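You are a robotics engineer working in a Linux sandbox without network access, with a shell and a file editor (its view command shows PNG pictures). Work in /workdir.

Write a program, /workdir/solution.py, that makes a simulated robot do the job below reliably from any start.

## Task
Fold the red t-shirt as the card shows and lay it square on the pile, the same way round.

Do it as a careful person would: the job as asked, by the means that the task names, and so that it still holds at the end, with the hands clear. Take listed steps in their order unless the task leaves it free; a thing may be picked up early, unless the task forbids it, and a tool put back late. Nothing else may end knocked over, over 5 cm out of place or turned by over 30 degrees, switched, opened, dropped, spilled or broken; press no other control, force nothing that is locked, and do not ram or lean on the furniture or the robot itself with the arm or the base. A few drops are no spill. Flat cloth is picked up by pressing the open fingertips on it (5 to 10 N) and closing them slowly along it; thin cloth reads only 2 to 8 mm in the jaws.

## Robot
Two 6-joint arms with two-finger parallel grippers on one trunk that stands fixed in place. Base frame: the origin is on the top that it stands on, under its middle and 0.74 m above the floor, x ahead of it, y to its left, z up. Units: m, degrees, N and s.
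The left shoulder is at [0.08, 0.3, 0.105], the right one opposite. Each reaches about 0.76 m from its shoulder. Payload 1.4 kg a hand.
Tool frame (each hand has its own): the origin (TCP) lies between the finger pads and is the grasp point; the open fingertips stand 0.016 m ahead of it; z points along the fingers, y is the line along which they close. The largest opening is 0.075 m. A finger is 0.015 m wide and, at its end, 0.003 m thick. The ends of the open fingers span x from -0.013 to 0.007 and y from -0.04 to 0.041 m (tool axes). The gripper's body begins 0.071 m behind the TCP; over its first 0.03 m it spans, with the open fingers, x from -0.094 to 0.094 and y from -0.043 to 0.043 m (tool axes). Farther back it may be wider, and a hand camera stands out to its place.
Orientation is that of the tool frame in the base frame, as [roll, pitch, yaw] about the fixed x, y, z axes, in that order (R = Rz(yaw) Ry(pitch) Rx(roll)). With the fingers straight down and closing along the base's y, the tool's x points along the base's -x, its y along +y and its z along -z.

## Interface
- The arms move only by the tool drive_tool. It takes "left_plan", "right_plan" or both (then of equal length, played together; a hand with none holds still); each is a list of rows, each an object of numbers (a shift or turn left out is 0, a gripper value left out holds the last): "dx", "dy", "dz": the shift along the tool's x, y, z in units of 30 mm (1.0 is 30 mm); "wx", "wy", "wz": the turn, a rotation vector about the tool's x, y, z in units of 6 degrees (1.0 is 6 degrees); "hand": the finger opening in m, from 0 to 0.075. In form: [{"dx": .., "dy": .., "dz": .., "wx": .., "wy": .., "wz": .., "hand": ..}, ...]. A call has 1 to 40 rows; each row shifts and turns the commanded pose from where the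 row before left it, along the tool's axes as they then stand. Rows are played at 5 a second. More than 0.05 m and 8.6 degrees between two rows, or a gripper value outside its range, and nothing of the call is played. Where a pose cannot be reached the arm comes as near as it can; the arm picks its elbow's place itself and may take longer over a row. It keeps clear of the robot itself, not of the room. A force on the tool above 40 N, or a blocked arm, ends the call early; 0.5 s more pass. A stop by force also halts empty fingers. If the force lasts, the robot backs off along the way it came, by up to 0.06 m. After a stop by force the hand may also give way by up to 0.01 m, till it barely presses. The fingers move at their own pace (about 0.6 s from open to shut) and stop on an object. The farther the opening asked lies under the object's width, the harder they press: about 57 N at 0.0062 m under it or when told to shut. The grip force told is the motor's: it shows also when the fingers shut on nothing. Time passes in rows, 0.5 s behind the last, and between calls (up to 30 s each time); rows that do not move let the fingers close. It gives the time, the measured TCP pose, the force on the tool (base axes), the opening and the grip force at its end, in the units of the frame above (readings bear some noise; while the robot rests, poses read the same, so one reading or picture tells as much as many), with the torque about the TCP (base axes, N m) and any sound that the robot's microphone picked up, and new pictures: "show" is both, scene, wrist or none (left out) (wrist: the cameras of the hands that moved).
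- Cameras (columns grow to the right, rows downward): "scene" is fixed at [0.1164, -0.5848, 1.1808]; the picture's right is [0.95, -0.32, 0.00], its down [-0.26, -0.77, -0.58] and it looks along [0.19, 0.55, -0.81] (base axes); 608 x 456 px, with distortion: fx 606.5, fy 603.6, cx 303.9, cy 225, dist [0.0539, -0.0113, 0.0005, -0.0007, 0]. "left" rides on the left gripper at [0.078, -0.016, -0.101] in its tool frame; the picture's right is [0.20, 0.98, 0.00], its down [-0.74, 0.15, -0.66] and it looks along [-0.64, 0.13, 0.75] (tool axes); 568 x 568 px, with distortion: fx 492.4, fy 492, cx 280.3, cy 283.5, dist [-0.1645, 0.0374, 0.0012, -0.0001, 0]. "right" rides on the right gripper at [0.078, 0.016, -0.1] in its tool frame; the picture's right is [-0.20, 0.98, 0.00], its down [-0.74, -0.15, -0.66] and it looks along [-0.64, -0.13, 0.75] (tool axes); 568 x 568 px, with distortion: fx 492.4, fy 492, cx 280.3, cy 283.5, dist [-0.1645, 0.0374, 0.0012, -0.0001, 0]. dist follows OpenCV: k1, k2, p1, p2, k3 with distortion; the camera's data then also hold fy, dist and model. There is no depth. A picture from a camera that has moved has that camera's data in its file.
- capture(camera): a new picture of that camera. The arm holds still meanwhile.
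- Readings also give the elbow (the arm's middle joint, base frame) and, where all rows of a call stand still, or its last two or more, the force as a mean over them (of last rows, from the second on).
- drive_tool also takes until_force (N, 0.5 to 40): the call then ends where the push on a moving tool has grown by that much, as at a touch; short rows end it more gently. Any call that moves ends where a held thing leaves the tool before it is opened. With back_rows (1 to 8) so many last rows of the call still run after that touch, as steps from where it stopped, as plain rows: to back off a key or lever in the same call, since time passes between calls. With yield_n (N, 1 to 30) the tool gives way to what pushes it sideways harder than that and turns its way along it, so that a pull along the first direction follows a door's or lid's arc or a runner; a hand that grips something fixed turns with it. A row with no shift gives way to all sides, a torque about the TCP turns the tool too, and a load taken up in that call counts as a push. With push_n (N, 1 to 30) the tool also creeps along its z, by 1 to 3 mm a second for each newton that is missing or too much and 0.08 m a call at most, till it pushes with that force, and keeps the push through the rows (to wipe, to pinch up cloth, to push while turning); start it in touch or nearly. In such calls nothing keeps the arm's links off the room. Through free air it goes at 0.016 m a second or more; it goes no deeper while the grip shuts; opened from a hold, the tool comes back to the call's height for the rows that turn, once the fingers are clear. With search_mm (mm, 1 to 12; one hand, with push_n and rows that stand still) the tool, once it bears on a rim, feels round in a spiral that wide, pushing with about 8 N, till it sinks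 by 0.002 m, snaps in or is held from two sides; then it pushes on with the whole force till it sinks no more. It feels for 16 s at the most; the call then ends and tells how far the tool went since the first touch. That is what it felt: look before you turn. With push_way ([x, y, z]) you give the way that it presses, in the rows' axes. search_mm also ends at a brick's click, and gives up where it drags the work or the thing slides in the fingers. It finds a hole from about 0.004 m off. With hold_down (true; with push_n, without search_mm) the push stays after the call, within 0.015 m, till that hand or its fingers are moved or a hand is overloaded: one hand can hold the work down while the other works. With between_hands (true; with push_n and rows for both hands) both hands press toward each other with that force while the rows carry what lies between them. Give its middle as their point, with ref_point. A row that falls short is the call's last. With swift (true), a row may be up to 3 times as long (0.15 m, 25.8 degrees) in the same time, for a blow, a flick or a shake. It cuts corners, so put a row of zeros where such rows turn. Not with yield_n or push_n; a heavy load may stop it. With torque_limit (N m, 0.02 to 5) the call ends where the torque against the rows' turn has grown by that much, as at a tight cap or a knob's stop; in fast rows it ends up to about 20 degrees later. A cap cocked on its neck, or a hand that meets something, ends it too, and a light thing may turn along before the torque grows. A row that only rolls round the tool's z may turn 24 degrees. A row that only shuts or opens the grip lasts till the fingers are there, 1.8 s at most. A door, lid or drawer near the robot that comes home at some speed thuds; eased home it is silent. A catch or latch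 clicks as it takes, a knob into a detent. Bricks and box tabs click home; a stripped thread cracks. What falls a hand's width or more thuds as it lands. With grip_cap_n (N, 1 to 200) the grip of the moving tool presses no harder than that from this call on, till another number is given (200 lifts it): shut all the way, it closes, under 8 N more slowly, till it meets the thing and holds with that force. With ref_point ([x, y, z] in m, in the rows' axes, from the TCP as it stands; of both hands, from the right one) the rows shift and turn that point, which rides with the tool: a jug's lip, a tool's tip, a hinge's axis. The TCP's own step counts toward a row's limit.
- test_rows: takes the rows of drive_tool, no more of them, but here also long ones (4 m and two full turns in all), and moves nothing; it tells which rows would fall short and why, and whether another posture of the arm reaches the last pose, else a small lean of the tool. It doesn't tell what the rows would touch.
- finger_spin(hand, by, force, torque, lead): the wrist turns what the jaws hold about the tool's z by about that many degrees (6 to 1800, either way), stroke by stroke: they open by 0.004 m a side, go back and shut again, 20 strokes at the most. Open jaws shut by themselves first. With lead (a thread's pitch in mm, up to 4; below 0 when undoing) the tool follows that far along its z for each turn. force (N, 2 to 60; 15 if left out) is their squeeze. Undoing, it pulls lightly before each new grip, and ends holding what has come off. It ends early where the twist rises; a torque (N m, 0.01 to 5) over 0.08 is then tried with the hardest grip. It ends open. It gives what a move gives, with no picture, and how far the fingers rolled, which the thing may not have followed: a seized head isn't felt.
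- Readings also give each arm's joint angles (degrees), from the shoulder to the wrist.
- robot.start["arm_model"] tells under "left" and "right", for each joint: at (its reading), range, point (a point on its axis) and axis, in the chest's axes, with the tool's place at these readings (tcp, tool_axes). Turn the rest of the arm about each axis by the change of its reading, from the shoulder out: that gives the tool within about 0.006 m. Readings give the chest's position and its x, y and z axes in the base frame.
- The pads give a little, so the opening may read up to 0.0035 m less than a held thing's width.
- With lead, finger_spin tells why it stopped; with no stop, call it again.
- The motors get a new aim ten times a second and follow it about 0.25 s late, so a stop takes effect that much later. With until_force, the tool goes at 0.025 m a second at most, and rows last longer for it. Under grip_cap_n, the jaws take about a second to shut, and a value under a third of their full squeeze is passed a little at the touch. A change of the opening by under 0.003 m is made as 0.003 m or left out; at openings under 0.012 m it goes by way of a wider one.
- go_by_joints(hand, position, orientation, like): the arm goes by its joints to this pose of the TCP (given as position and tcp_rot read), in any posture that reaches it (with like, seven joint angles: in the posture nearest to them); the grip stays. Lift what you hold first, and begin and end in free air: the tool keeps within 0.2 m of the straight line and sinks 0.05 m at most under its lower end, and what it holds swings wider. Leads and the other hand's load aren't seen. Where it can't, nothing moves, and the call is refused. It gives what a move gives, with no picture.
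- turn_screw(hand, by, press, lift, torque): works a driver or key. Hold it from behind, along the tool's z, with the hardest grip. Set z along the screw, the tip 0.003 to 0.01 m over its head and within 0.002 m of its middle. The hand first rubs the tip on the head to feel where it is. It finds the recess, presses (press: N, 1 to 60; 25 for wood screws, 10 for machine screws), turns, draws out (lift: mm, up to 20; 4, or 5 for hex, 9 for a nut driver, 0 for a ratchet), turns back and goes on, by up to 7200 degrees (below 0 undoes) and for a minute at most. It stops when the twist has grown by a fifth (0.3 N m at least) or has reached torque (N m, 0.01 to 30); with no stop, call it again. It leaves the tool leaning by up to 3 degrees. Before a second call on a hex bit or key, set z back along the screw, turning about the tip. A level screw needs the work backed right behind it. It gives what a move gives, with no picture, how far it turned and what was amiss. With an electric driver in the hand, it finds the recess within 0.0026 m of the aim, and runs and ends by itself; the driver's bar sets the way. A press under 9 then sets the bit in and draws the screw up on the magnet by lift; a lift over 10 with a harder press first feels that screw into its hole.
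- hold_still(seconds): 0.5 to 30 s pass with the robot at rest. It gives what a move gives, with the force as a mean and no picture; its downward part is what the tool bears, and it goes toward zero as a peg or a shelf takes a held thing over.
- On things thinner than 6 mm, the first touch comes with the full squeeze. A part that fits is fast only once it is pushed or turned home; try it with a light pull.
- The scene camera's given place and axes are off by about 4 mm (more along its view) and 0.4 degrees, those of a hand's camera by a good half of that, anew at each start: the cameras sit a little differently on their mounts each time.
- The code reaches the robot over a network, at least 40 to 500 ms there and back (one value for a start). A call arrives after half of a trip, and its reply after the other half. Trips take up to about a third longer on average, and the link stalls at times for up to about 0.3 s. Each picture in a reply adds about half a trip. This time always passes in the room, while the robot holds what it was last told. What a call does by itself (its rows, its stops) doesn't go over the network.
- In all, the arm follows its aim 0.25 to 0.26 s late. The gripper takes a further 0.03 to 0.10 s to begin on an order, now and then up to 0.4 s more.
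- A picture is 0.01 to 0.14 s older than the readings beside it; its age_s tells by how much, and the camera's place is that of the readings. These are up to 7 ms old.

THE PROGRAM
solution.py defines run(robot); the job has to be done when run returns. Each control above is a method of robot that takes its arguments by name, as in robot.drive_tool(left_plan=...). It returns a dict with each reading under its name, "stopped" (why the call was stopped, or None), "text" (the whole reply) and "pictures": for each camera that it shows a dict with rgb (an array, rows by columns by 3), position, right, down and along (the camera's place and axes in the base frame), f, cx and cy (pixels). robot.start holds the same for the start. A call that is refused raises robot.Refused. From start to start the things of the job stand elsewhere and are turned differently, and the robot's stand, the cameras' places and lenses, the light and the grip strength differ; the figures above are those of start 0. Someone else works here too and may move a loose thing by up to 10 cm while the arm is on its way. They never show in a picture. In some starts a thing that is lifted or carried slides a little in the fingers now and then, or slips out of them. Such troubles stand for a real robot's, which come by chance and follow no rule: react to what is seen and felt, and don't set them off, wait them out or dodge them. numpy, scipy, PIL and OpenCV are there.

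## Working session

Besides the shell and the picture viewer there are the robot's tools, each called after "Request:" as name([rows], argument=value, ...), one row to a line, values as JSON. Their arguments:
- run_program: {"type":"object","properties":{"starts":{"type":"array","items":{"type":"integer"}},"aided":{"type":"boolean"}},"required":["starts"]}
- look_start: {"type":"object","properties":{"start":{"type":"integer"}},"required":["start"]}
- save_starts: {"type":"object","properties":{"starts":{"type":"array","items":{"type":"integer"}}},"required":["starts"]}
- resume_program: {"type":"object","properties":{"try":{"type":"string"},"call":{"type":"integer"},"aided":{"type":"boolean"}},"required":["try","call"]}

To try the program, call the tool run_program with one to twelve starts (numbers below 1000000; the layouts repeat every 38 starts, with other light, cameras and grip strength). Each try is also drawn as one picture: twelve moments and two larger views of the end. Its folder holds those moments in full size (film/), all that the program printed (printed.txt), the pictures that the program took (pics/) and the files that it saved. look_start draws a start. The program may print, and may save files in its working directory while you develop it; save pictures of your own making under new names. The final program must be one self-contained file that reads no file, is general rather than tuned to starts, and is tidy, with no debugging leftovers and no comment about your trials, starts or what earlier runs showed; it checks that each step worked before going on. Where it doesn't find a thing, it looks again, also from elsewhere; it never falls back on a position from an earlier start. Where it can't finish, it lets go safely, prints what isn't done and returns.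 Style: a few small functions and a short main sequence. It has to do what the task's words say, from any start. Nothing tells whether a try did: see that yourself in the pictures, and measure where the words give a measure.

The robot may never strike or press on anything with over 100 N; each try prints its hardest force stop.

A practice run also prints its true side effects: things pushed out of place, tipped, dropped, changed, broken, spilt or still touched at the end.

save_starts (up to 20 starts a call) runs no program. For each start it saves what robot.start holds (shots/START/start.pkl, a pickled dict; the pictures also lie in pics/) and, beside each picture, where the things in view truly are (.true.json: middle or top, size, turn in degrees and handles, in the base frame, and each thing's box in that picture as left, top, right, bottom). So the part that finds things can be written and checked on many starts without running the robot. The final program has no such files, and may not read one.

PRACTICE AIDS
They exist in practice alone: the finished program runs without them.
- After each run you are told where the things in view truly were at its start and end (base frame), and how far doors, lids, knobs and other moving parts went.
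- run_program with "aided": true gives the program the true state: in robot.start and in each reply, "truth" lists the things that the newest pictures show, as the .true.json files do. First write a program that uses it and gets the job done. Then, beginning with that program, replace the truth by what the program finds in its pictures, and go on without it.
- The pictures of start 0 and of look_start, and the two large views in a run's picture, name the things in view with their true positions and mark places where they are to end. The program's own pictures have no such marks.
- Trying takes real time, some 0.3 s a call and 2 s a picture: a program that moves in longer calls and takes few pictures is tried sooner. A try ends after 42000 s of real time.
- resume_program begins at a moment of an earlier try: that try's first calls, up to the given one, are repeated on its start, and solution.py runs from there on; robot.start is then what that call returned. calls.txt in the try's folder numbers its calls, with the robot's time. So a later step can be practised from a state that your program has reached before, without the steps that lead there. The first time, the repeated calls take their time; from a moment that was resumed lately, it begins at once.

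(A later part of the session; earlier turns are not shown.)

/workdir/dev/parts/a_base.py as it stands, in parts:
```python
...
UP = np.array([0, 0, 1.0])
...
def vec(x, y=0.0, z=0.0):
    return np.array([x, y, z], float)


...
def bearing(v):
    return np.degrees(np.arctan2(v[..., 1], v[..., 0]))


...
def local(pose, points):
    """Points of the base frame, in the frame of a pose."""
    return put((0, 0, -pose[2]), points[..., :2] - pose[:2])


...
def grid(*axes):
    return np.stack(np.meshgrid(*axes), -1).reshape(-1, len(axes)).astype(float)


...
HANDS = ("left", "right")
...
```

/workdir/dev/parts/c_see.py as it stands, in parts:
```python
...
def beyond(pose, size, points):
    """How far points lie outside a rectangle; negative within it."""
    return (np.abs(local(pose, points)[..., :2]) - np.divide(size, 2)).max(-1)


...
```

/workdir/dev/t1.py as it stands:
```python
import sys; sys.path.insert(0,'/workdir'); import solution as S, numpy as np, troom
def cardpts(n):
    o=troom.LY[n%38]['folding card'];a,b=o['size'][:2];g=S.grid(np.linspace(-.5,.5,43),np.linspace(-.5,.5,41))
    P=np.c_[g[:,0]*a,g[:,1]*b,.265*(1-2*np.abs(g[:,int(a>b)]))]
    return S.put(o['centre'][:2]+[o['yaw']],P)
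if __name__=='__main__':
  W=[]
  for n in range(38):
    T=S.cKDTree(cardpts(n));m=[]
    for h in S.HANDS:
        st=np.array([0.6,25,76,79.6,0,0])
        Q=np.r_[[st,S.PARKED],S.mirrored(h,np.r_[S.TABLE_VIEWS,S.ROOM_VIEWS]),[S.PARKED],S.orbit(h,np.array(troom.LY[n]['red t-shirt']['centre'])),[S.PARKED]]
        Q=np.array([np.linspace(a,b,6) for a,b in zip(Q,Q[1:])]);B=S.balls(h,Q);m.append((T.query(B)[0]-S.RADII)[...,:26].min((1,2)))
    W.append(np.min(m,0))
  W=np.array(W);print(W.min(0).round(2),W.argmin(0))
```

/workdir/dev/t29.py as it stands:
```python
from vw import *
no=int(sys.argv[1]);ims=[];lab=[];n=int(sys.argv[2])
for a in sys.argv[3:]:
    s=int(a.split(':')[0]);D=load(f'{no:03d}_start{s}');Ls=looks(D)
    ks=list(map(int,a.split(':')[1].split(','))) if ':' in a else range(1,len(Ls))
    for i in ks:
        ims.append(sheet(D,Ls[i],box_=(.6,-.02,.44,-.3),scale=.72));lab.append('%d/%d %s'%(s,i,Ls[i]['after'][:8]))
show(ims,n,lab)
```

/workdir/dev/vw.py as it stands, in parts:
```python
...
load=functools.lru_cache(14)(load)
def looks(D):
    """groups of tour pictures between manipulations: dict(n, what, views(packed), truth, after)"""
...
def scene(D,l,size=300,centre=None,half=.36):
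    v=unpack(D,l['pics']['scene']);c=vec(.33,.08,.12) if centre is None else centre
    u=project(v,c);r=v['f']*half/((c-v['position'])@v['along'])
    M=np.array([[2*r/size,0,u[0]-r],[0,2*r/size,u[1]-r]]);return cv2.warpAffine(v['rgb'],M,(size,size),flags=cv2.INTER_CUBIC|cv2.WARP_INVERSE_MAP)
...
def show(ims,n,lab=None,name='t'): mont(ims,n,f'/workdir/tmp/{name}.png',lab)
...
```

```bash
cd /workdir/runs; for s in 244 233; do echo == $s; grep -n "flip_places\|pile_frame\|packet_frame\|path turn_over\|path pinch\|path bring" 040_start$s/notes.txt | tail -16 | cut -c1-200; done
```

```text
== 244
305:    packet_frame<find_packet [0.31, 0.049, -21.02] [0.209, 0.168] out 0.007
306:    path pinch [0, 3, 0, 0, 0, 2, 2, 0, 0, 0, 6, 40, 7, 0] spins [0, 0] cpu 61 rss 777
320:    fit<packet_frame [0.367, 0.289, 146.913] 0.418
321:    fit<packet_frame [0.367, 0.29, 152.873] 0.344
322:    packet_frame<find_packet [0.367, 0.293, 152.873] [0.21, 0.194] out 0.011
352:    fit<packet_frame [0.363, 0.292, 150.193] 0.355
353:    fit<packet_frame [0.363, 0.291, 151.953] 0.315
354:    packet_frame<find_packet [0.364, 0.292, 151.953] [0.215, 0.193] out 0.012
356:    path bring [0, 0, 0, 0, 0, 0, 0, 0, 0] spins [0] cpu 64 rss 777
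372:    fit<packet_frame [0.412, 0.353, 141.313] 0.417
373:    fit<packet_frame [0.416, 0.351, 143.393] 0.342
374:    packet_frame<find_packet [0.416, 0.352, 143.393] [0.208, 0.19] out 0.012
376:    path bring [0, 0, 0, 0, 0, 0, 0, 0, 0] spins [0] cpu 65 rss 777
392:    fit<packet_frame [0.453, 0.408, 141.313] 0.444
393:    fit<packet_frame [0.457, 0.4, 131.713] 0.345
394:    packet_frame<find_packet [0.459, 0.402, 131.713] [0.201, 0.189] out 0.008
== 233
513:    fit<pile_frame [0.433, 0.44, 127.234] 0.128
514:    pile_frame<find_pile [0.433, 0.44, 127.234]
515:    path bring [0, 0, 0, 0, 0, 0, 0, 0, 0, 0, 0, 0] spins [180] cpu 120 rss 809
536:    fit<pile_frame [0.356, 0.267, 144.729] 0.17
537:    fit<pile_frame [0.356, 0.267, 144.729] 0.17
538:    pile_frame<find_pile [0.356, 0.267, 144.729]
543:    fit<pile_frame [0.356, 0.268, 145.022] 0.157
544:    fit<pile_frame [0.356, 0.268, 145.022] 0.157
545:    pile_frame<find_pile [0.356, 0.268, 145.022]
550:    fit<packet_frame [0.281, 0.032, -28.76] 0.243
551:    fit<packet_frame [0.279, 0.032, -28.76] 0.136
552:    packet_frame<find_packet [0.279, 0.032, -28.76] [0.211, 0.185] out 0.008
553:    path pinch [0, 3, 0, 0, 0, 1, 1, 0, 0, 0, 6, 40, 7, 0] spins [0, 15] cpu 122 rss 809
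567:    fit<packet_frame [0.364, 0.273, 144.422] 0.478
568:    fit<packet_frame [0.365, 0.272, 144.742] 0.274
569:    packet_frame<find_packet [0.365, 0.272, 144.742] [0.215, 0.206] out 0.011
```

```bash
cd /workdir/runs; sed -n 283,316p 040_start244/notes.txt | grep -v "fit<" | cut -c1-220; cd ../dev; cat > t66.py <<'E'
from vw import *
for s in map(int,sys.argv[2:]):
    D=load(f'{int(sys.argv[1]):03d}_start{s}');F=[l for l in D['log'] if 'turn_over' in l['names']];n0=F[0]['n']
    for l in D['log']:
        if n0-14<l['n']<n0+6 and l['truth']:
            print(l['n'],l['names'][:3],list(l['pics']),[(t['name'][7:10],np.round(np.r_[np.array(t['centre'])*1e3,t['yaw']+90]).astype(int).tolist()) for t in l['truth'] if 'folded' in t['name']])
E
python t66.py 40 244
```

```text
#221 tour<close_views<inspect t=478 real=2 rows=10S l[316, 298, 229] e[2, 2, -5] F[1, -2, -2] o0.0746
#222 tour<close_views<inspect t=479 real=1 rows=4S l[301, 221, 217] e[2, 0, -5] F[-1, 0, -2] o0.0746
#223 tour<close_views<inspect t=481 real=1 rows=4S l[289, 308, 226] e[-4, -2, -2] F[0, 2, 2] o0.0746
#224 park<tour<close_views t=483 real=2 rows=10S l[230, 297, 192] e[-2, 0, -1] F[-1, 0, -2] o0.0746
    pile_frame<find_pile [0.359, 0.283, 154.416]
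#225 tour<close_views<inspect t=486 real=2 rows=10S l[316, 303, 229] e[0, 2, -6] F[-1, -2, -3] o0.0746
#226 tour<close_views<inspect t=488 real=2 rows=4S l[302, 226, 218] e[2, 0, -4] F[-1, 0, -3] o0.0746
#227 tour<close_views<inspect t=489 real=2 rows=4S l[316, 303, 226] e[0, 1, -8] F[0, -2, -1] o0.0746
#228 park<tour<close_views t=492 real=2 rows=10S l[231, 296, 192] e[-1, -1, -2] F[1, 1, 0] o0.0746
#229 tour<close_views<find t=494 real=2 rows=8S l[420, 210, 201] e[2, 2, -5] F[-3, -1, -3] o0.0746
#230 park<tour<close_views t=497 real=1 rows=8S l[230, 296, 190] e[-2, -1, -3] F[1, 0, 3] o0.0746
    pile_frame<find_pile [0.36, 0.282, 154.673]
#231 tour<close_views<inspect t=499 real=2 rows=7S l[298, 97, 210] e[6, 0, -4] F[-2, 1, -3] o0.0746
#232 tour<close_views<inspect t=500 real=1 rows=3S l[211, 74, 248] e[5, -2, 6] F[2, -1, 2] o0.0746
#233 tour<close_views<inspect t=502 real=2 rows=5S l[303, 172, 234] e[2, 3, -6] F[0, -1, 1] o0.0746
#234 park<tour<close_views t=505 real=2 rows=10S l[231, 296, 194] e[-1, -1, 0] F[1, 0, -2] o0.0746
    packet_frame<find_packet [0.31, 0.049, -21.02] [0.209, 0.168] out 0.007
    path pinch [0, 3, 0, 0, 0, 2, 2, 0, 0, 0, 6, 40, 7, 0] spins [0, 0] cpu 61 rss 777
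#235 press_on<pinch<turn_over t=508 real=3 rows=9S l[259, 171, 90] e[1, 0, -6] F[-1, 0, 0] o0.0506 r[190, -7, 93] e[1, -1, -3] F[2, 0, 2] o0.0498
    strayed<press_on 0.014000000432133675
#236 press_on<pinch<turn_over t=510 real=18 rows=5 l[248, 146, 7] e[0, 0, 1] F[0, 2, 17] o0.0504 r[203, 25, 11] e[4, 6, 5] F[-1, -1, 16] o0.0498
#237 pinch<turn_over<stack t=511 real=50 rows=3 l[248, 141, 27] e[0, -4, 1] F[-1, 0, -2] o0.0058 r[201, 20, 25] e[2, 1, -1] F[0, -1, -2] o0.0046
#238 carry<turn_over<stack t=517 real=97 rows=26 l[256, 402, 262] e[-2, -3, -5] F[-1, -1, -2] o0.0054 r[204, 283, 260] e[4, 0, -7] F[0, -2, -1] o0.0045
#239 carry<turn_over<stack t=519 real=30 rows=6 l[316, 375, 190] e[-1, -3, -7] F[-2, -2, -2] o0.0054 r[263, 256, 192] e[4, 0, -5] F[3, 6, 2] o0.0045
#240 carry<turn_over<stack t=522 real=69 rows=13 l[461, 306, 59] e[-5, -1, 1] F[-5, 0, 1] o0.0054 r[408, 189, 65] e[0, 4, 7] F[2, 4, 2] o0.0045
#241 let_go<turn_over<stack t=529 real=112 rows=6 l[490, 298, 146] e[0, 2, -3] F[-4, -1, -2] o0.0254 r[433, 172, 146] e[1, -1, -3] F[7, 4, 2] o0.0254
#242 park<let_go<turn_over t=532 real=3 rows=13 l[231, 296, 191] e[-1, -1, -3] F[1, 1, 0] o0.0750 r[232, -296, 199] e[-1, 2, -2] F[1, 1, 2] o0.0750
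#243 tour<close_views<inspect t=535 real=2 rows=10S l[319, 302, 247] e[1, 1, -7] F[-1, -1, -3] o0.0750
222 ['tour', 'close_views', 'inspect'] ['left'] [('blu', [369, 283, 31, 154]), ('yel', [361, 293, 10, 151])]
223 ['tour', 'close_views', 'inspect'] ['left'] [('blu', [369, 283, 31, 154]), ('yel', [361, 293, 10, 151])]
224 ['park', 'tour', 'close_views'] [] [('blu', [369, 283, 31, 154]), ('yel', [361, 293, 10, 151])]
225 ['tour', 'close_views', 'inspect'] ['left'] [('blu', [369, 283, 31, 154]), ('yel', [361, 293, 10, 151])]
226 ['tour', 'close_views', 'inspect'] ['left'] [('blu', [369, 283, 31, 154]), ('yel', [361, 293, 10, 151])]
227 ['tour', 'close_views', 'inspect'] ['left'] [('blu', [369, 283, 31, 154]), ('yel', [361, 293, 10, 151])]
228 ['park', 'tour', 'close_views'] [] [('blu', [369, 283, 31, 154]), ('yel', [361, 293, 10, 151])]
229 ['tour', 'close_views', 'find'] ['left'] [('blu', [369, 283, 31, 154]), ('yel', [361, 293, 10, 151])]
230 ['park', 'tour', 'close_views'] [] [('blu', [369, 283, 31, 154]), ('yel', [361, 293, 10, 151])]
231 ['tour', 'close_views', 'inspect'] ['left'] [('blu', [369, 283, 31, 154]), ('yel', [361, 293, 10, 151])]
232 ['tour', 'close_views', 'inspect'] ['left'] [('blu', [369, 283, 31, 154]), ('yel', [361, 293, 10, 151])]
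233 ['tour', 'close_views', 'inspect'] ['left'] [('blu', [369, 283, 31, 154]), ('yel', [361, 293, 10, 151])]
234 ['park', 'tour', 'close_views'] [] [('blu', [369, 283, 31, 154]), ('yel', [361, 293, 10, 151])]
235 ['press_on', 'pinch', 'turn_over'] ['right', 'left'] [('blu', [369, 283, 31, 154]), ('yel', [361, 293, 10, 151])]
236 ['press_on', 'pinch', 'turn_over'] [] [('blu', [369, 283, 30, 154]), ('yel', [361, 293, 10, 151])]
237 ['pinch', 'turn_over', 'stack'] ['scene'] [('yel', [364, 293, 10, 152]), ('blu', [389, 283, 31, 159])]
238 ['carry', 'turn_over', 'stack'] ['scene'] [('blu', [389, 283, 31, 159]), ('yel', [364, 293, 10, 152])]
239 ['carry', 'turn_over', 'stack'] ['scene'] [('blu', [389, 283, 31, 159]), ('yel', [364, 293, 10, 152])]
240 ['carry', 'turn_over', 'stack'] ['scene'] [('blu', [397, 279, 31, 159]), ('yel', [371, 290, 10, 152])]
```

```bash
cd /workdir/dev; cat > t66.py <<'E'
from vw import *
ims=[];lab=[]
for s in map(int,sys.argv[2:]):
    D=load(f'{int(sys.argv[1]):03d}_start{s}');F=[l for l in D['log'] if 'turn_over' in l['names'] and l['names'][0] in('press_on','pinch')][-3:]
    g=[np.r_[t['centre'][:2],t['yaw']+90] for t in F[0]['truth'] if 'blue' in t['name']] or [np.r_[t['centre'][:2],t['yaw']+90] for t in F[2]['truth'] if 'blue' in t['name']]
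    o=[]
    for l in F[1:]:
        for h in HANDS:
            tip,ax=l['tips'][h];C=tip+grid([-.094,.094],[-.043,.043],[-.087,-.117])@ax.T
            d=beyond(g[0],(.229,.189),C);k=np.hypot(np.maximum(d,0),np.maximum(C[:,2]-.042,0)).argmin()
            if d[k]<.08:o.append('%s tip %d tilt %d corner out %d z %d'%(h[0],beyond(g[0],(.229,.189),tip)*1e3,np.degrees(np.arccos(-ax[2,2])),d[k]*1e3,C[k,2]*1e3))
    print(s,*o,sep=' | ')
    ims.append(scene(D,F[2],400,(F[2]['tips']['left'][0]+vec(*g[0][:2]))/2,.2));lab.append(str(s))
show(ims,4,lab)
E
python t66.py 40 244 233 231 250 235 240 248 259
```

```text
244 | l tip 82 tilt 19 corner out -38 z 56 | l tip 85 tilt 20 corner out -15 z 74
233 | l tip 90 tilt 19 corner out -31 z 58 | l tip 93 tilt 20 corner out -19 z 76
231 | l tip 123 tilt 23 corner out 0 z 49 | l tip 124 tilt 24 corner out 0 z 68
250
235
240
248 | l tip 74 tilt 18 corner out -6 z 59 | l tip 75 tilt 18 corner out -10 z 78
259 | l tip 56 tilt 19 corner out -3 z 54 | l tip 62 tilt 21 corner out -5 z 70
```

View /workdir/tmp/t.png

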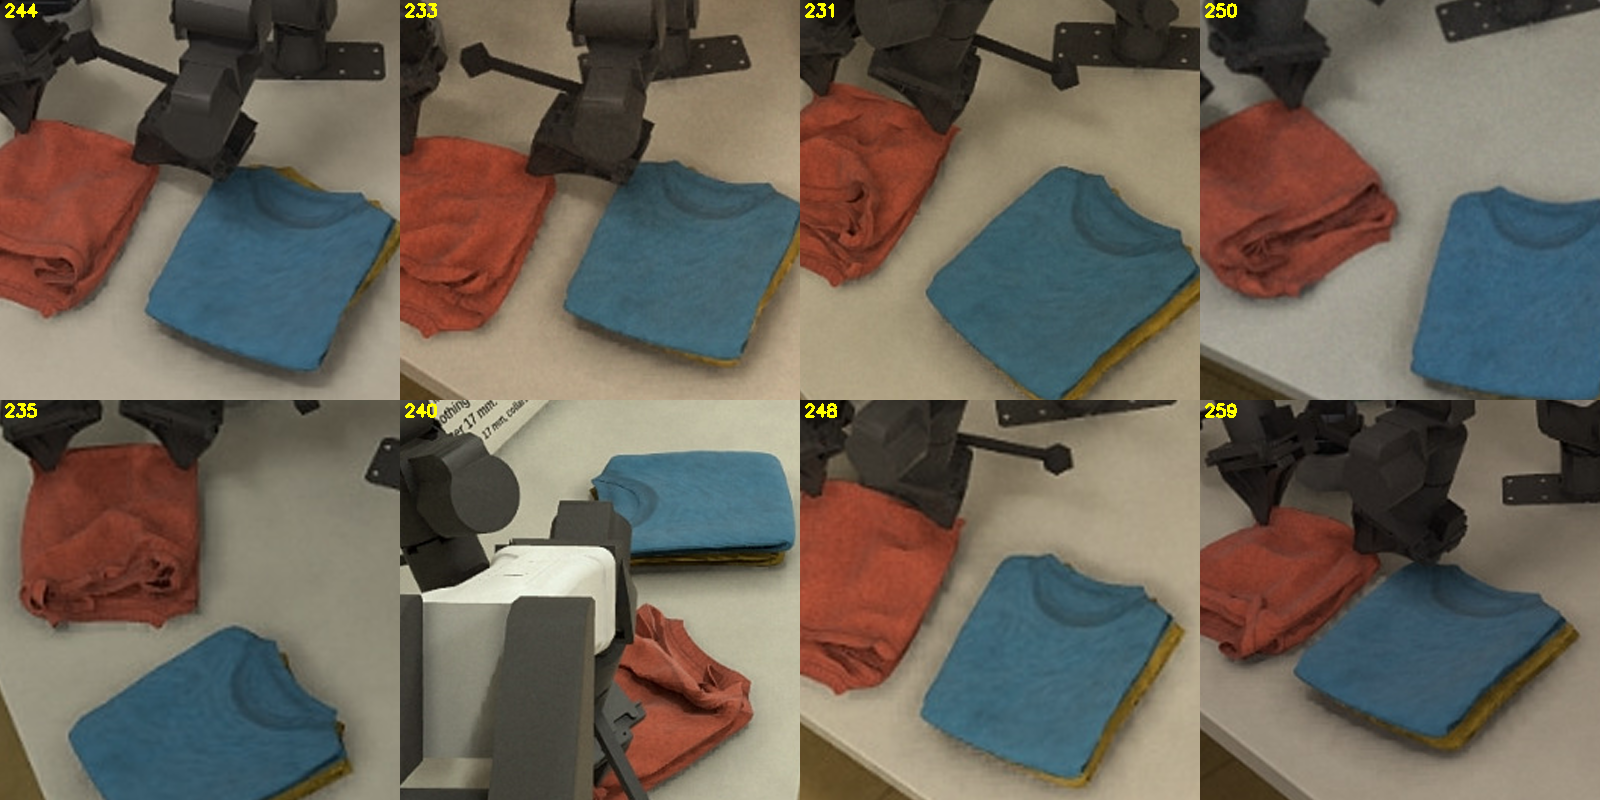

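```bash
cd /workdir/runs; for s in 231 244 250 235 240 248 254 259 239; do echo == $s $(grep "flip_places" 040_start$s/notes.txt | tail -1 | cut -c23-) got $(grep "pile_frame<" 040_start$s/notes.txt | tail -1 | cut -c25-); grep "plan_push<bring" 040_start$s/notes.txt | tail -1| cut -c20-200; grep "packet_frame<" 040_start$s/notes.txt | tail -1| cut -c29-200; done; cat ../dev/fk4.py; ls 040_start231
```

```text
== 231 [0.28, 0.0, -22.5] [0.389, 0.24, 150.094] got [0.39, 0.244, 142.224]
 [0.605, 0.42, 124.464] [0.569, 0.439, 119.945] None
 [0.605, 0.42, 124.464] [0.221, 0.183] out 0.012
== 244 [0.31, 0.045, -22.5] [0.357, 0.278, 156.34] got [0.36, 0.282, 154.673]
 [0.459, 0.402, 131.713] [0.437, 0.418, 135.871] None
 [0.459, 0.402, 131.713] [0.201, 0.189] out 0.008
== 250 [0.265, -0.015, 22.5] [0.458, 0.194, 146.801] got [0.457, 0.197, 153.026]
 [0.528, 0.298, 135.666] [0.598, 0.354, 137.015] [0.588, 0.356, 133.146]
 [0.598, 0.354, 131.346] [0.231, 0.186] out 0.011
== 235 [0.265, -0.015, 22.5] [0.457, 0.172, 142.173] got [0.456, 0.184, 147.268]
 [0.629, 0.322, 127.428] [0.622, 0.34, 130.35] None
 [0.629, 0.322, 127.428] [0.215, 0.184] out 0.009
== 240 [0.25, -0.015, 7.5] [0.441, 0.177, 148.554] got [0.439, 0.18, 151.18]
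 [0.45, 0.179, 154.18] [0.494, 0.259, 158.255] [0.487, 0.254, 154.18]
 [0.485, 0.25, 155.42] [0.224, 0.188] out 0.008
== 248 [0.28, 0.03, -30.0] [0.412, 0.223, 144.023] got [0.409, 0.227, 148.44]
 [0.558, 0.52, 160.6] [0.552, 0.537, 165.084] None
 [0.558, 0.52, 160.6] [0.225, 0.172] out 0.008
== 254 [0.25, 0.105, -172.5] [0.323, -0.146, -8.599] got [0.323, -0.152, -9.753]
 [0.219, -0.597, -21.113] [0.204, -0.586, -18.549] None
 [0.219, -0.597, -21.113] [0.216, 0.181] out 0.008
== 259 [0.25, -0.06, -37.5] [0.37, 0.125, 139.981] got [0.371, 0.133, 147.288]
 [0.491, 0.217, 124.928] [0.485, 0.233, 122.593] None
 [0.491, 0.217, 124.928] [0.207, 0.175] out 0.008
== 239 [0.22, 0.135, 165.0] [0.295, -0.106, -3.396] got [0.29, -0.117, -4.825]
 [0.219, -0.554, -19.185] [0.199, -0.544, -23.441] None
 [0.219, -0.554, -19.185] [0.221, 0.178] out 0.007
# dry run of the parts with ideal silhouettes: python3 fk4.py layouts...
exec(open("/workdir/dev/ld.py").read())
import fake as F0,os
from t1 import cardpts
S={};G=globals()
def poly_mask(P):
    m=np.zeros(CELLS.shape[:2],np.uint8);cv2.fillPoly(m,[((CORNER-np.asarray(P)[:,1::-1])/CELL).round().astype(np.int32)],1);return m>0
def votes(views,test,z):
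    m=poly_mask(S['poly'] if test is is_red else put(S['pile'],PILE_OUTLINE))
    if test is is_red and S.get('up'): c=np.mean(S['poly'],0);m&=norm(level(CELLS-c))>.025
    return 3.*m,3.*~m
def collar_marks(pile,pose): return -abs(wrap(pose[2]-S['pile'][2]))
def calibrate(arms): return [],[]
def true_init(s,views,pairs,home):
    n=S['n'];t=troom.LY[n];X,Y=CELLS[...,0],CELLS[...,1];off=((X-Y)/2**.5>troom.ED[n][1]) if n in troom.ED else (X<-.05)|(X>.66)
    o=t['wash basket'] if 'wash basket' in t else None;basket=poly_mask(put(o['centre'][:2]+[o['yaw']],box(*o['size'][:2]))) if o else off&False
    card=card_heights(cardpts(n));robot=(np.hypot(X,Y)<.05)|((X<.1)&(np.abs(np.abs(Y)-.3)<.1))
    s.free=~off&~basket&(card==0)&~robot;s.fixed=np.maximum(card,LOW_THING*basket);s.from_card=-depth_in(card>0);s.pile,s.home,s.doubted=S['pile'],None,vec(0);s.keep_off(s.pile);S['room']=s
Room.__init__=true_init
HALF=np.array(NECK[3:]+[(-.11,.24),(-.192,.195),(-.185,BODY),(-.42,BODY)]);TEE=np.r_[HALF,HALF[:0:-1]*[1,-1]]
def hook(name,f):
    g=G[name]
    def w(*a,**k): r=g(*a,**k);f(r,a);S['polys'].append(S['poly']);return r
    G[name]=w
def frame_of(r): r=S['path'].tips[-3];return np.r_[r.mean(0)[:2],bearing(r[0]-r[1])-90]
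def s1(r,a): S['poly']=put(frame_of(r),[(.28,.155),(.1,.155),(0,.22),(0,-.22),(.1,-.155),(.28,-.155)])
def s2(r,a): T=TEE.copy();T[T[:,0]<-.4,0]=-S['L'];S['poly']=put(shifted(frame_of(r),S['L']-BITE),T);S['up']=S['flip'];S['txt']+=' L%.2f'%S['L']
_fl=flat_lay
def flat_lay(*a): l=_fl(*a);S['L']=norm(level(l[0]-l[-1]))[0]+BITE;return l
def s3(r,a): S['poly']=put(a[1].strips[a[-1]][1],sided(HALF_FOLDED,a[-1]));S['up']=not S['up']
def s4(r,a): S['poly']=put(shifted(r,-.22),box(.44,.19))
def s5(r,a): S['late']=1;S['poly']=put(r,box(.22,.18))
def s6(r,a):
    e=S['end']
    if S['what']=='slide': S['poly']=put(e,box(.22,.18))
    else:
        S['pile']=e
        if S['what']=='push': S['poly']=put(e,box(.22,.18))
        else: S['txt']+='T%.2f,%d'%(norm((e-S['room'].home)[:2]),wrap(e-S['room'].home)[2])
def s7(r,a): S['poly']=put(S['pile'],box(.22,.18));S['up']=True;S['txt']+='F'
for k,f in zip('lay_by_corners lay_by_hem lay_over fold_second_side fold_hem slide turn_over'.split(),(s1,s2,s3,s4,s5,s6,s7)): hook(k,f)
def _pl(name):
    g=G['plan_'+name]
    def w(*a): r=g(*a);S['end']=r and r.end;S['what']=name;S['txt']+=' p'*bool(r and not r.force);return r
    G['plan_'+name]=w;return w
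[_pl(k) for k in ('slide','tow','push')]
def pat_smooth(*a): pass
_so=spread_out
def spread_out(*a): S['what']='';return _so(*a)
ATTEMPTS=1
def tighten(arms,path,k,lag): w=norm(path.tips[4,0]-path.tips[4,1])+.016;arms.go(path.step(k,width=w));return w
_press=press_on
def press_on(arms,shirt,path,*a): S['path']=path;S['txt']+=' %d'%path.cost.sum();os.environ.get('V') and path.cost.sum()>30 and print(path.hands,path.cost.round(),path.tips[[1,-3]].round(2).tolist(),[(joints_for(h,path.tips[1,i],path.axes[1,i])[0].round(),own_gap(balls(h,joints_for(h,path.tips[1,i],path.axes[1,i])[0])).round(3)) for i,h in enumerate(path.hands)]);_press(arms,shirt,path,*a)
Arms.holds=lambda s,h:s.reply[h+'_opening']<.001
class Fake(F0.Fake):
    def drive_tool(s,left_plan=None,right_plan=None,swift=False,show='none'):
        P={h+'_plan':p for h,p in zip(HANDS,(left_plan,right_plan)) if p};f=sys._getframe(3);f=f.f_back if f.f_code.co_name=='travel' else f;tag=f.f_code.co_name+'<'+f.f_back.f_code.co_name
        for i in range(len(list(P.values())[0])):
            r=F0.Fake.drive_tool(s,**{k:p[i:i+1] for k,p in P.items()},swift=swift,show=show);s.t-=.7
            if 'room' in S:
                B={h:balls(h,s_q(s,h)) for h in HANDS};worse=lambda k,d:d<-.004 and S['bad'].__setitem__(k,min(d,S['bad'].get(k,0)))
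                w='%d:%s%s'%(len(S['polys']),f.f_code.co_name[:5],'H'*(show=='wrist' and f.f_code.co_name=='press_on') or (f.f_locals.get('first','')))
                worse('ARMS'+w,gap(*B.values())-.009);os.environ.get('G') and gap(*B.values())<.03 and print(w,int(1e3*gap(*B.values())),end=', ');worse('LIM'+w,-.01*('LIMIT' in r['text']))
                for h in HANDS:
                    not S.get('late') and S['polys'] and f.f_code.co_name!='slide' and S.get('what')!='tow' and worse('TIP'+h[0]+w,S['room'].distance(s.p[h][0]+s.p[h][1]@TIP)-.026);worse('ROOM'+h[0]+w,S['room'].clearance(B[h]));worse('SELF'+h[0]+w,own_gap(B[h]))
                    if f.f_code.co_name in('park','tour') or w[-1]=='H': worse('LOW'+h[0]+w,(s.p[h][0]+s.p[h][1]@TIP)[2]-.08)
        s.t+=.7;s.calls=getattr(s,'calls',0)+1;return {**r,'text':''}
def s_q(s,h): p,R=s.p[h];return joints_for(h,p+R@TIP,R)[0]
ims=[];lab=[]
for a in sys.argv[1:]:
    n=int(a.rstrip('f'));t=troom.LY[n];b=t['folded blue t-shirt'];r=t['red t-shirt'];S.clear();g=np.r_[r['centre'][:2],bearing(np.array(r['neck'])-r['centre'])]
    S.update(n=n,flip=a[-1]=='f',pile=np.r_[b['centre'][:2],b['yaw']+90],txt='',bad={},polys=[],poly=put(g,[(.12,.01),(.11,.03),(.06,.05),(0,.09),(-.06,.08),(-.11,.045),(-.085,.02),(-.085,-.04),(-.03,-.085),(0,-.08),(.02,-.11),(.05,-.08),(.06,-.03),(.12,-.02)]))
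    R=Fake(n);c=time.process_time();print('==',a,end=' ');run(R);print('   t %.0f calls %d cpu %.0f'%(R.t,R.calls,time.process_time()-c),S['txt']+' end %d %d'%(1e3*norm(level(S['pile']-np.r_[b['centre'][:2],0])),wrap(S['pile'][2]-b['yaw']-90)),*['%s %d'%(k,v*1e3) for k,v in S['bad'].items()],sep=' | ')
    room=S['room'];im=np.dstack([90*room.free+40]*3).astype(np.uint8);im[...,2]=np.clip(im[...,2]+room.fixed*600,0,255)
    ims.append(paint(im,[np.r_[p,p[:1]] for p in S['polys']],crop=(.75,-.02,.7,-.3) if S['pile'][1]>0 else (.75,-.02,.3,-.7),scale=.7));lab.append(a)
mont(ims,5,'/workdir/tmp/t%s.png'%os.environ.get('K',''),lab)
calls.txt
film
film.png
log.pkl
notes.txt
pics
printed.txt
solution.py
```

```bash
cd /workdir/dev; cat > t67.py <<'E'
from vw import *
for s in map(int,sys.argv[2:]):
    D=load(f'{int(sys.argv[1]):03d}_start{s}');L=[L for L in looks(D) if L['truth'] and L['truth']['centre'][2]>.04][-1];t=L['truth']
    print(s,t if s==int(sys.argv[2]) else {k:t[k] for k in t if k not in('corners','own_corners','neck','name','box','centre')})
E
python t67.py 40 235 231 244 250 233 262; python t64.py 40 233 262 239 259
```

```text
235 {'name': 'red t-shirt', 'centre': [0.635, 0.311, 0.056], 'corners': [[0.617, 0.184, 0.067], [0.76, 0.286, 0.059], [0.649, 0.45, 0.044], [0.501, 0.346, 0.055]], 'top_z': 0.084, 'own_corners': [[0.536, 0.345, 0.045], [0.643, 0.404, 0.051], [0.566, 0.337, 0.058], [0.631, 0.344, 0.047]], 'lies_open': 0.29, 'neck': [0.56, 0.408, 0.043]}
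231 {'top_z': 0.084, 'lies_open': 0.31}
244 {'top_z': 0.083, 'lies_open': 0.29}
250 {'top_z': 0.081, 'lies_open': 0.32}
233 {'top_z': 0.079, 'lies_open': 0.3}
262 {'top_z': 0.08, 'lies_open': 0.3}
233 | +x 29 -x -18 +y 19 -y 24 top 37 | +x 29 -x -18 +y 19 -y 24 top 37 size [0.172 0.209] neck [121.  -1.]
262 | +x 0 -x 13 +y 22 -y 21 top 38 | +x 0 -x 13 +y 22 -y 21 top 38 size [0.159 0.212] neck [103. -15.]
239 | +x 8 -x -2 +y 4 -y 7 top 42 | +x 19 -x -5 +y 5 -y 5 top 41 size [0.164 0.211] neck [118.  -7.]
259 | +x -7 -x 10 +y 2 -y 4 top 41 | +x -9 -x 9 +y -2 -y 9 top 38 size [0.165 0.19 ] neck [102.  -9.]
```

View /workdir/tmp/t.png

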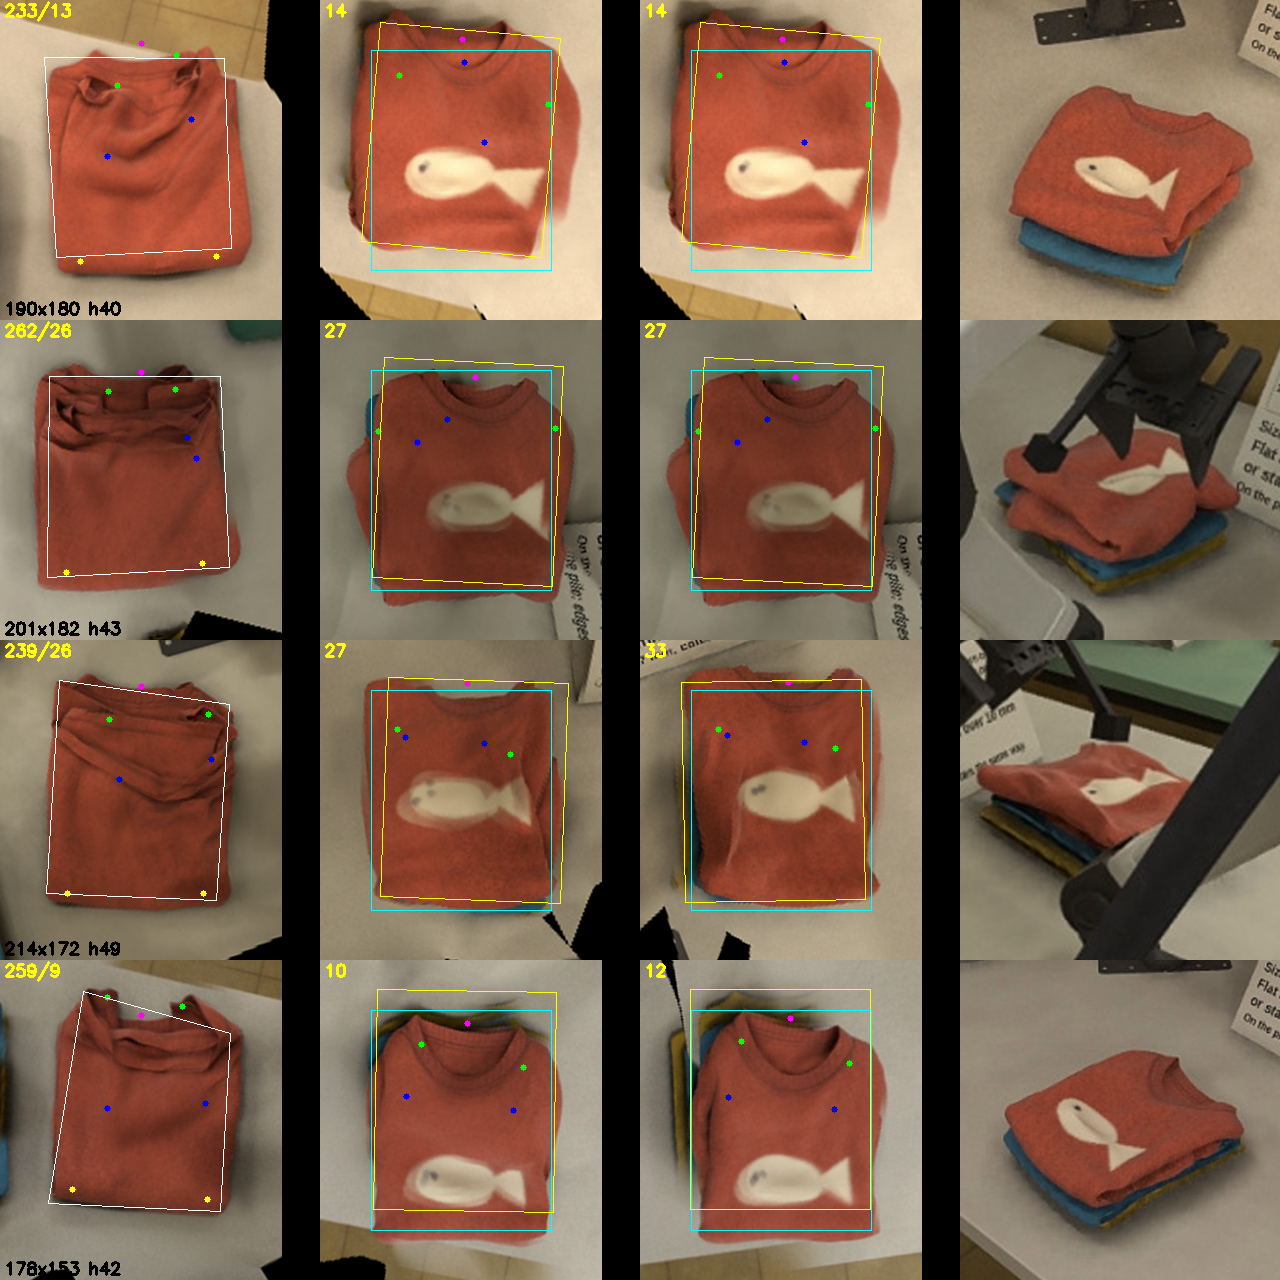

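```bash
cd /workdir/dev; python t29.py 40 7 232; grep -v "^#\|fit<\|strayed\|tighten\|hem_corners\|shows_print" ../runs/040_start232/notes.txt | cut -c1-150 | tail -48; cat ../runs/040_start232/printed.txt | cut -c1-200
```

```text
    path pinch [0, 2, 0, 1, 1, 1, 1, 2, 1, 0, 1, 1, 0] spins [195, 0] cpu 45 rss 577
    flat_frame<spread_out [0.462, 0.227, 34.79] -0.399
    path pinch [0, 1, 0, 1, 1, 0, 0, 0, 0, 1, 32, 55, 0] spins [0, -15] cpu 47 rss 577
    half_frame<fold_sides side 1 off 0.026 even True [0.144, 0.147, 0.151, 0.156, 0.159, 0.162, 0.167]
    path pinch [0, 0, 0, 1, 1, 0, 0, 0, 0, 1, 38, 64, 0] spins [0, -15] cpu 48 rss 577
    half_frame<fold_sides side 1 off -0.006 even True [0.148, 0.147, 0.147, 0.146, 0.146, 0.147, 0.145]
    path pinch [0, 0, 0, 0, 0, 0, 1, 0, 1, 0] spins [180, 180] cpu 49 rss 577
    path pinch [3, 21, 2, 0, 0, 1, 3, 5, 6, 1] spins [40, 160] cpu 52 rss 577
    pile_frame<find_pile [0.552, 0.38, 169.079]
    flip_places<stack [0.28, 0.015, -45.0] [0.432, 0.18, 139.079]
    packet_frame<find_packet [0.262, 0.187, 59.67] [0.205, 0.179] out 0.01
    path bring [0, 0, 0, 0, 0, 0, 0, 0, 0, 0, 0, 0] spins [180] cpu 58 rss 773
    packet_frame<find_packet [0.281, 0.014, -41.68] [0.206, 0.177] out 0.01
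    pile_frame<find_pile [0.548, 0.38, 168.604]
    path bring [0, 0, 0, 0, 0, 0, 0, 0, 0, 0, 0, 0] spins [180] cpu 60 rss 773
    pile_frame<find_pile [0.435, 0.18, 144.249]
    pile_frame<find_pile [0.434, 0.181, 144.462]
    packet_frame<find_packet [0.281, 0.014, -41.96] [0.206, 0.177] out 0.01
    path pinch [0, 7, 0, 0, 0, 0, 0, 0, 0, 0, 7, 40, 7, 0] spins [180, 15] cpu 62 rss 773
    packet_frame<find_packet FAILED the folded shirt is not square or not of the pile's size
=== FAILED the folded shirt is not square or not of the pile's size
=== ATTEMPT at min 45
    path pinch [0, 60, 0, 0, 0, 0, 0, 0] spins [180] cpu 64 rss 773
    path pinch [0, 60, 0, 0, 0, 0, 0, 0] spins [180] cpu 66 rss 773
    pile_frame<find_pile [0.446, 0.183, 140.581]
    out_of_the_way<prepare [0.466, 0.423, 140.581]
    pile_frame<find_pile [0.447, 0.182, 140.524]
    path bring [0, 0, 0, 0, 0, 0, 0, 0, 0, 0, 0, 0] spins [180] cpu 99 rss 802
    pile_frame<find_pile [0.463, 0.42, 140.698]
    strip_place<prepare 60.88 [0.385, 0.33, 60.0]
    strip_place<prepare 134.639 [0.43, -0.12, -45.0]
    path pinch [0, 1, 0, 1, 1, 1, 0, 0, 0, 1, 5, 8, 2] spins [-30, 210] cpu 110 rss 802
    path pinch [0, 2, 0, 1, 1, 1, 0, 0, 0, 1, 5, 7, 2] spins [30, 165] cpu 116 rss 802
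    path pinch [0, 1, 0, 1, 1, 0, 0, 0, 0, 1, 4, 8, 2] spins [0, 180] cpu 120 rss 802
    path pinch [1, 50, 1, 1, 1, 1, 0, 0, 0, 1, 3, 5, 2] spins [0, 225] cpu 124 rss 802
    path pinch [0, 1, 0, 1, 1, 1, 0, 0, 0, 1, 2, 3, 0] spins [180, 0] cpu 131 rss 802
    flat_frame<spread_out None
    path pinch [0, 5, 1, 1, 1, 1, 1, 0, 1, 0, 2, 3, 0] spins [195, -15] cpu 138 rss 802
    flat_frame<spread_out None
    path pinch [2, 5, 1, 1, 1, 1, 0, 0, 0, 2, 3, 2, 3] spins [45, 30] cpu 142 rss 802
    path pinch [0, 0, 0, 1, 1, 0, 0, 0, 0, 1, 4, 8, 2] spins [0, 180] cpu 145 rss 802
    path pinch [4, 8, 0, 1, 1, 1, 1, 0, 0, 1, 6, 7, 2] spins [30, 135] cpu 151 rss 802
    path pinch [29, 28, 1, 1, 1, 1, 1, 0, 0, 1, 4, 5, 3] spins [225, 225] cpu 155 rss 802
    path pinch [1, 1, 0, 1, 1, 0, 0, 0, 0, 1, 4, 8, 2] spins [0, 180] cpu 159 rss 802
    path pinch [1, 14, 1, 1, 1, 0, 0, 0, 0, 2, 3, 3, 4] spins [0, 165] cpu 163 rss 802
    path pinch [0, 2, 0, 1, 1, 1, 0, 0, 1, 1, 2, 3, 0] spins [180, 0] cpu 170 rss 802
    path pinch [0, 1, 0, 1, 1, 1, 0, 0, 0, 1, 2, 3, 0] spins [180, 0] cpu 176 rss 802
=== FAILED the shirt would not lie flat
#120 ['let_go', 'hang_and_lay'] left hand out of reach, approached as far as the arm can: row 1 (row 1: the arm can't take that pose from this posture; short by 0.0 m and 3.0 degrees
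Letting go: the folded shirt is not square or not of the pile's size
#435 ['press_on', 'pinch'] right hand out of reach, approached as far as the arm can: row 4 (row 4: the arm would meet the robot's body; short by 0.005 m and 0.0 degrees)
#436 ['press_on', 'pinch'] right hand out of reach, approached as far as the arm can: row 1 (row 1: the arm would meet the robot's body; short by 0.007 m and 1.0 degrees)
#437 ['pinch', 'hang_and_lay'] right hand out of reach, approached as far as the arm can: row 1 (row 1: the arm would meet the robot's body; short by 0.007 m and 1.0 degrees)
Looking again: the fingers shut on no cloth
Letting go: the shirt would not lie flat
late
```

View /workdir/tmp/t.png

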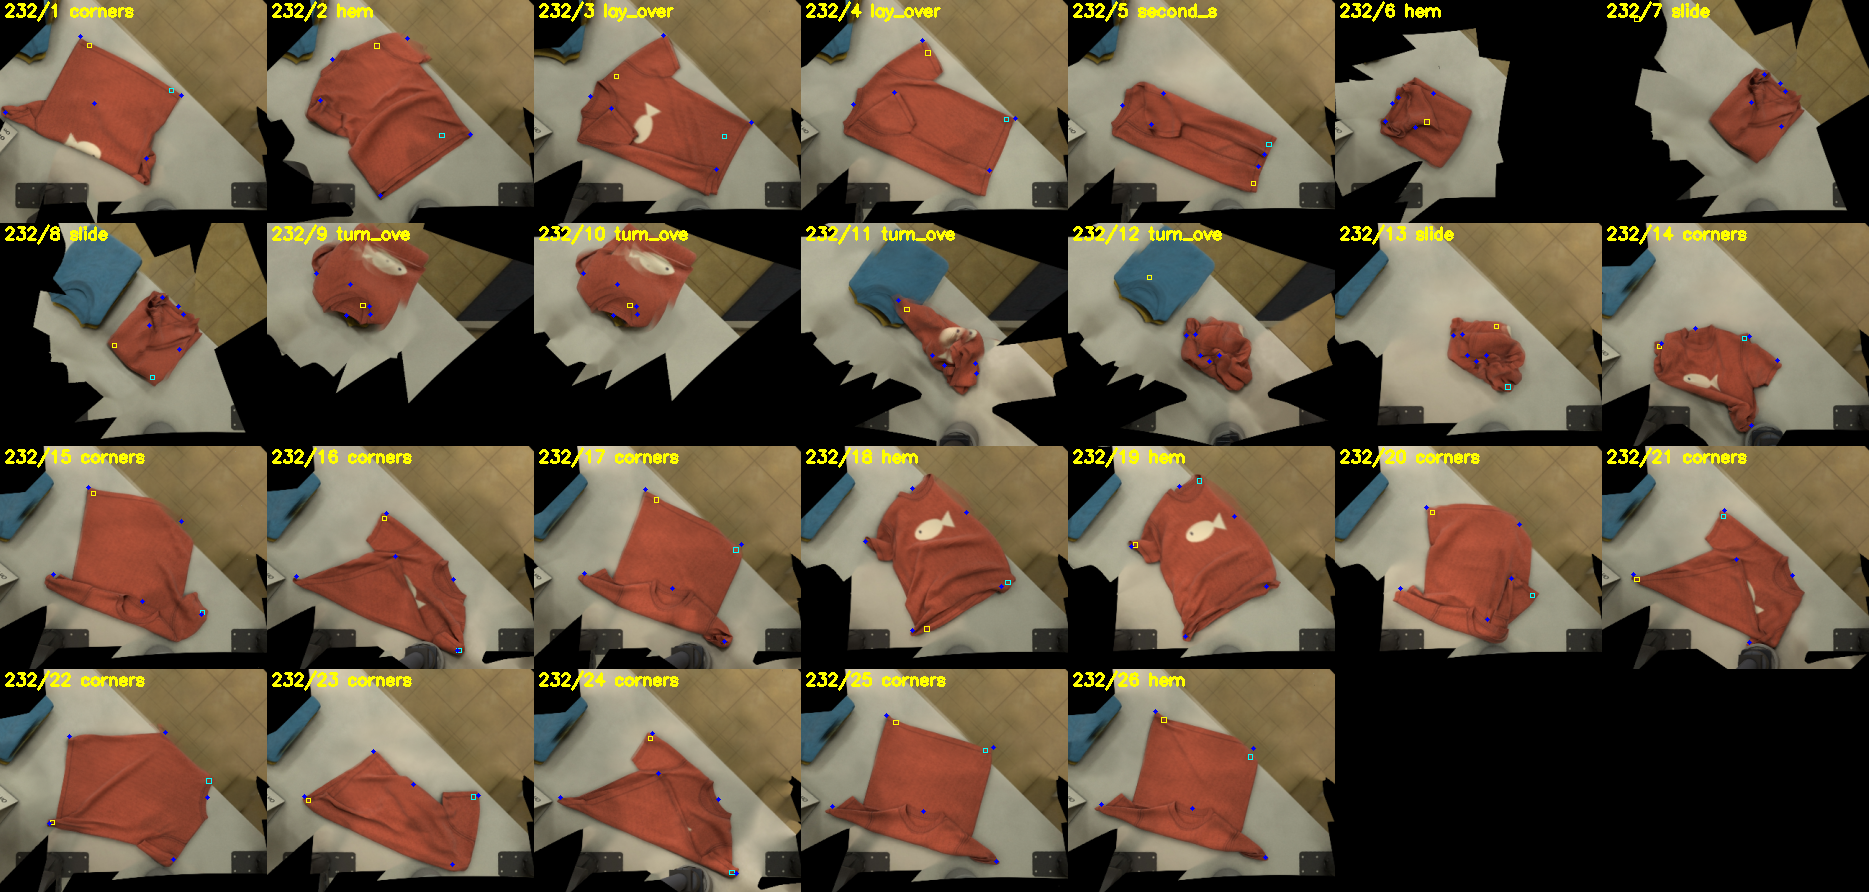

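```bash
cd /workdir/dev; cat > t68.py <<'E'
# hem corners and cuffs during the flip, in the frame of the hands (x: toward the side where the top layer was; y lateral; z below hands)
from vw import *
no=int(sys.argv[1]);I=lambda v:' '.join('%4d'%k for k in np.round(v));ims=[];lab=[]
for s in map(int,sys.argv[2:]):
    D=load(f'{no:03d}_start{s}');F=[l for l in D['log'] if 'turn_over' in l['names'] and 'scene' in l['pics'] and l['names'][0] in('pinch','carry','park') and 'tour' not in l['names']][:5]
    print(s,end=' ')
    for k,l in enumerate(F[:4]):
        t=[t for t in l['truth'] if 'red' in t['name']]
        if not t: continue
        a,b=l['tips']['left'][0],l['tips']['right'][0];g=np.r_[((a+b)/2)[:2],bearing(a-b)-90];K=np.array(t[0]['own_corners']+[t[0]['neck']]);P=local(g,K);P[:,2]=K[:,2]-a[2]
        if k==0: o=np.argsort(-P[:2,1]);sx=np.sign(P[4,0])
        P[:,0]*=sx;print('|',I(P[o[0]]*1e3),',',I(P[o[1]]*1e3),'n',I(P[4,::2]*1e3),end=' ')
    print()
    ims+=[scene(D,l,380,(l['tips']['left'][0]+l['tips']['right'][0])/2-.09*UP,.16) for l in F[1:3]];lab+=[str(s),'']
show(ims[:16],4,lab)
E
python t68.py 40 231 232 233 244 262 235 248 250 240 254 259 239
```

```text
231 |  150   44   -3 ,  165  -53  -14 n  190  -22 |   38   84 -161 ,   14  -60 -154 n  -35 -204 |   19   94 -162 ,  -10  -61 -150 n  -61 -191 | -121  108  -37 , -134  -73  -12 n -196  -18 
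232 |  168   56   11 ,  174  -31  -19 n  185  -23 |   14  104 -177 ,   12  -51 -170 n  -29 -200 |   -7  110 -169 ,  -19  -60 -150 n  -46 -181 | -128  121  -39 , -138  -69   -3 n -181  -16 
233 |  159   31  -15 ,  185  -44   -9 n  202  -25 |   26  100 -154 ,   10  -30 -183 n  -20 -208 |    9  100 -154 ,   -4  -36 -150 n  -50 -191 | -117   96  -18 , -137  -52  -15 n -179  -30 
244 |  174   45   -4 ,  168  -37  -13 n  201  -25 |   29   98 -165 ,   20  -36 -165 n  -19 -210 |   18  104 -162 ,    1  -52 -140 n  -51 -188 | -115  114  -27 , -131  -53   -8 n -181  -39 
262 |  160   59    0 ,  165  -14    4 n  181  -14 |   33   73 -152 ,   26  -87 -182 n   -2 -195 |   -4   76 -151 ,    8  -87 -151 n  -56 -180 | -127   84  -13 , -137  -93  -27 n -184  -22 
235 |  150   27   -2 ,  181  -38  -17 n  188  -24 |   41   64 -167 ,    0  -42 -176 n  -34 -195 |    0   51 -150 ,  -24  -58 -153 n  -39 -192 | -132   67   -9 , -152  -61  -14 n -187  -17 
248 |  156   25   -5 ,  171  -46  -19 n  195  -24 |   27   56 -158 ,    5  -46 -156 n  -27 -212 |  -15   53 -149 ,   -1  -58 -150 n  -43 -191 | -136   63  -10 , -127  -62   -8 n -196  -20 
250 |  152   13   -1 ,  168  -52   -5 n  200  -20 |   34   57 -160 ,   24  -38 -155 n  -22 -214 |   -4   58 -151 ,   12  -39 -148 n  -61 -192 | -136   68  -16 , -131  -39  -16 n -206  -17 
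240 |  136   18   -8 ,  173  -52  -12 n  188  -24 |   20   64 -157 ,   11  -41 -166 n  -29 -204 |   -6   68 -148 ,    0  -42 -151 n  -46 -192 | -105   68   -5 , -132  -62  -14 n -180  -19 
254 |  152   28   -9 ,  142  -43    9 n  163  -21 |    7   46 -166 ,   14  -56 -155 n  -35 -189 |  -12   49 -142 ,   20  -60 -149 n  -42 -166 | -123   62  -15 , -113  -61  -15 n -183  -22 
259 |  174   49   -3 ,  173  -36   -4 n  160  -22 |   10   57 -180 ,   23  -31 -179 n  -18 -185 |   -8   54 -147 ,  -29  -37 -147 n  -52 -173 | -126   67   -1 , -154  -34  -12 n -174  -14 
239 |  161   77    3 ,  161  -33  -14 n  196  -24 |   13   62 -169 ,   26  -38 -159 n  -23 -205 |  -19   54 -152 ,   11  -41 -152 n  -60 -193 | -146   66  -13 , -121  -47  -16 n -191  -22 
```

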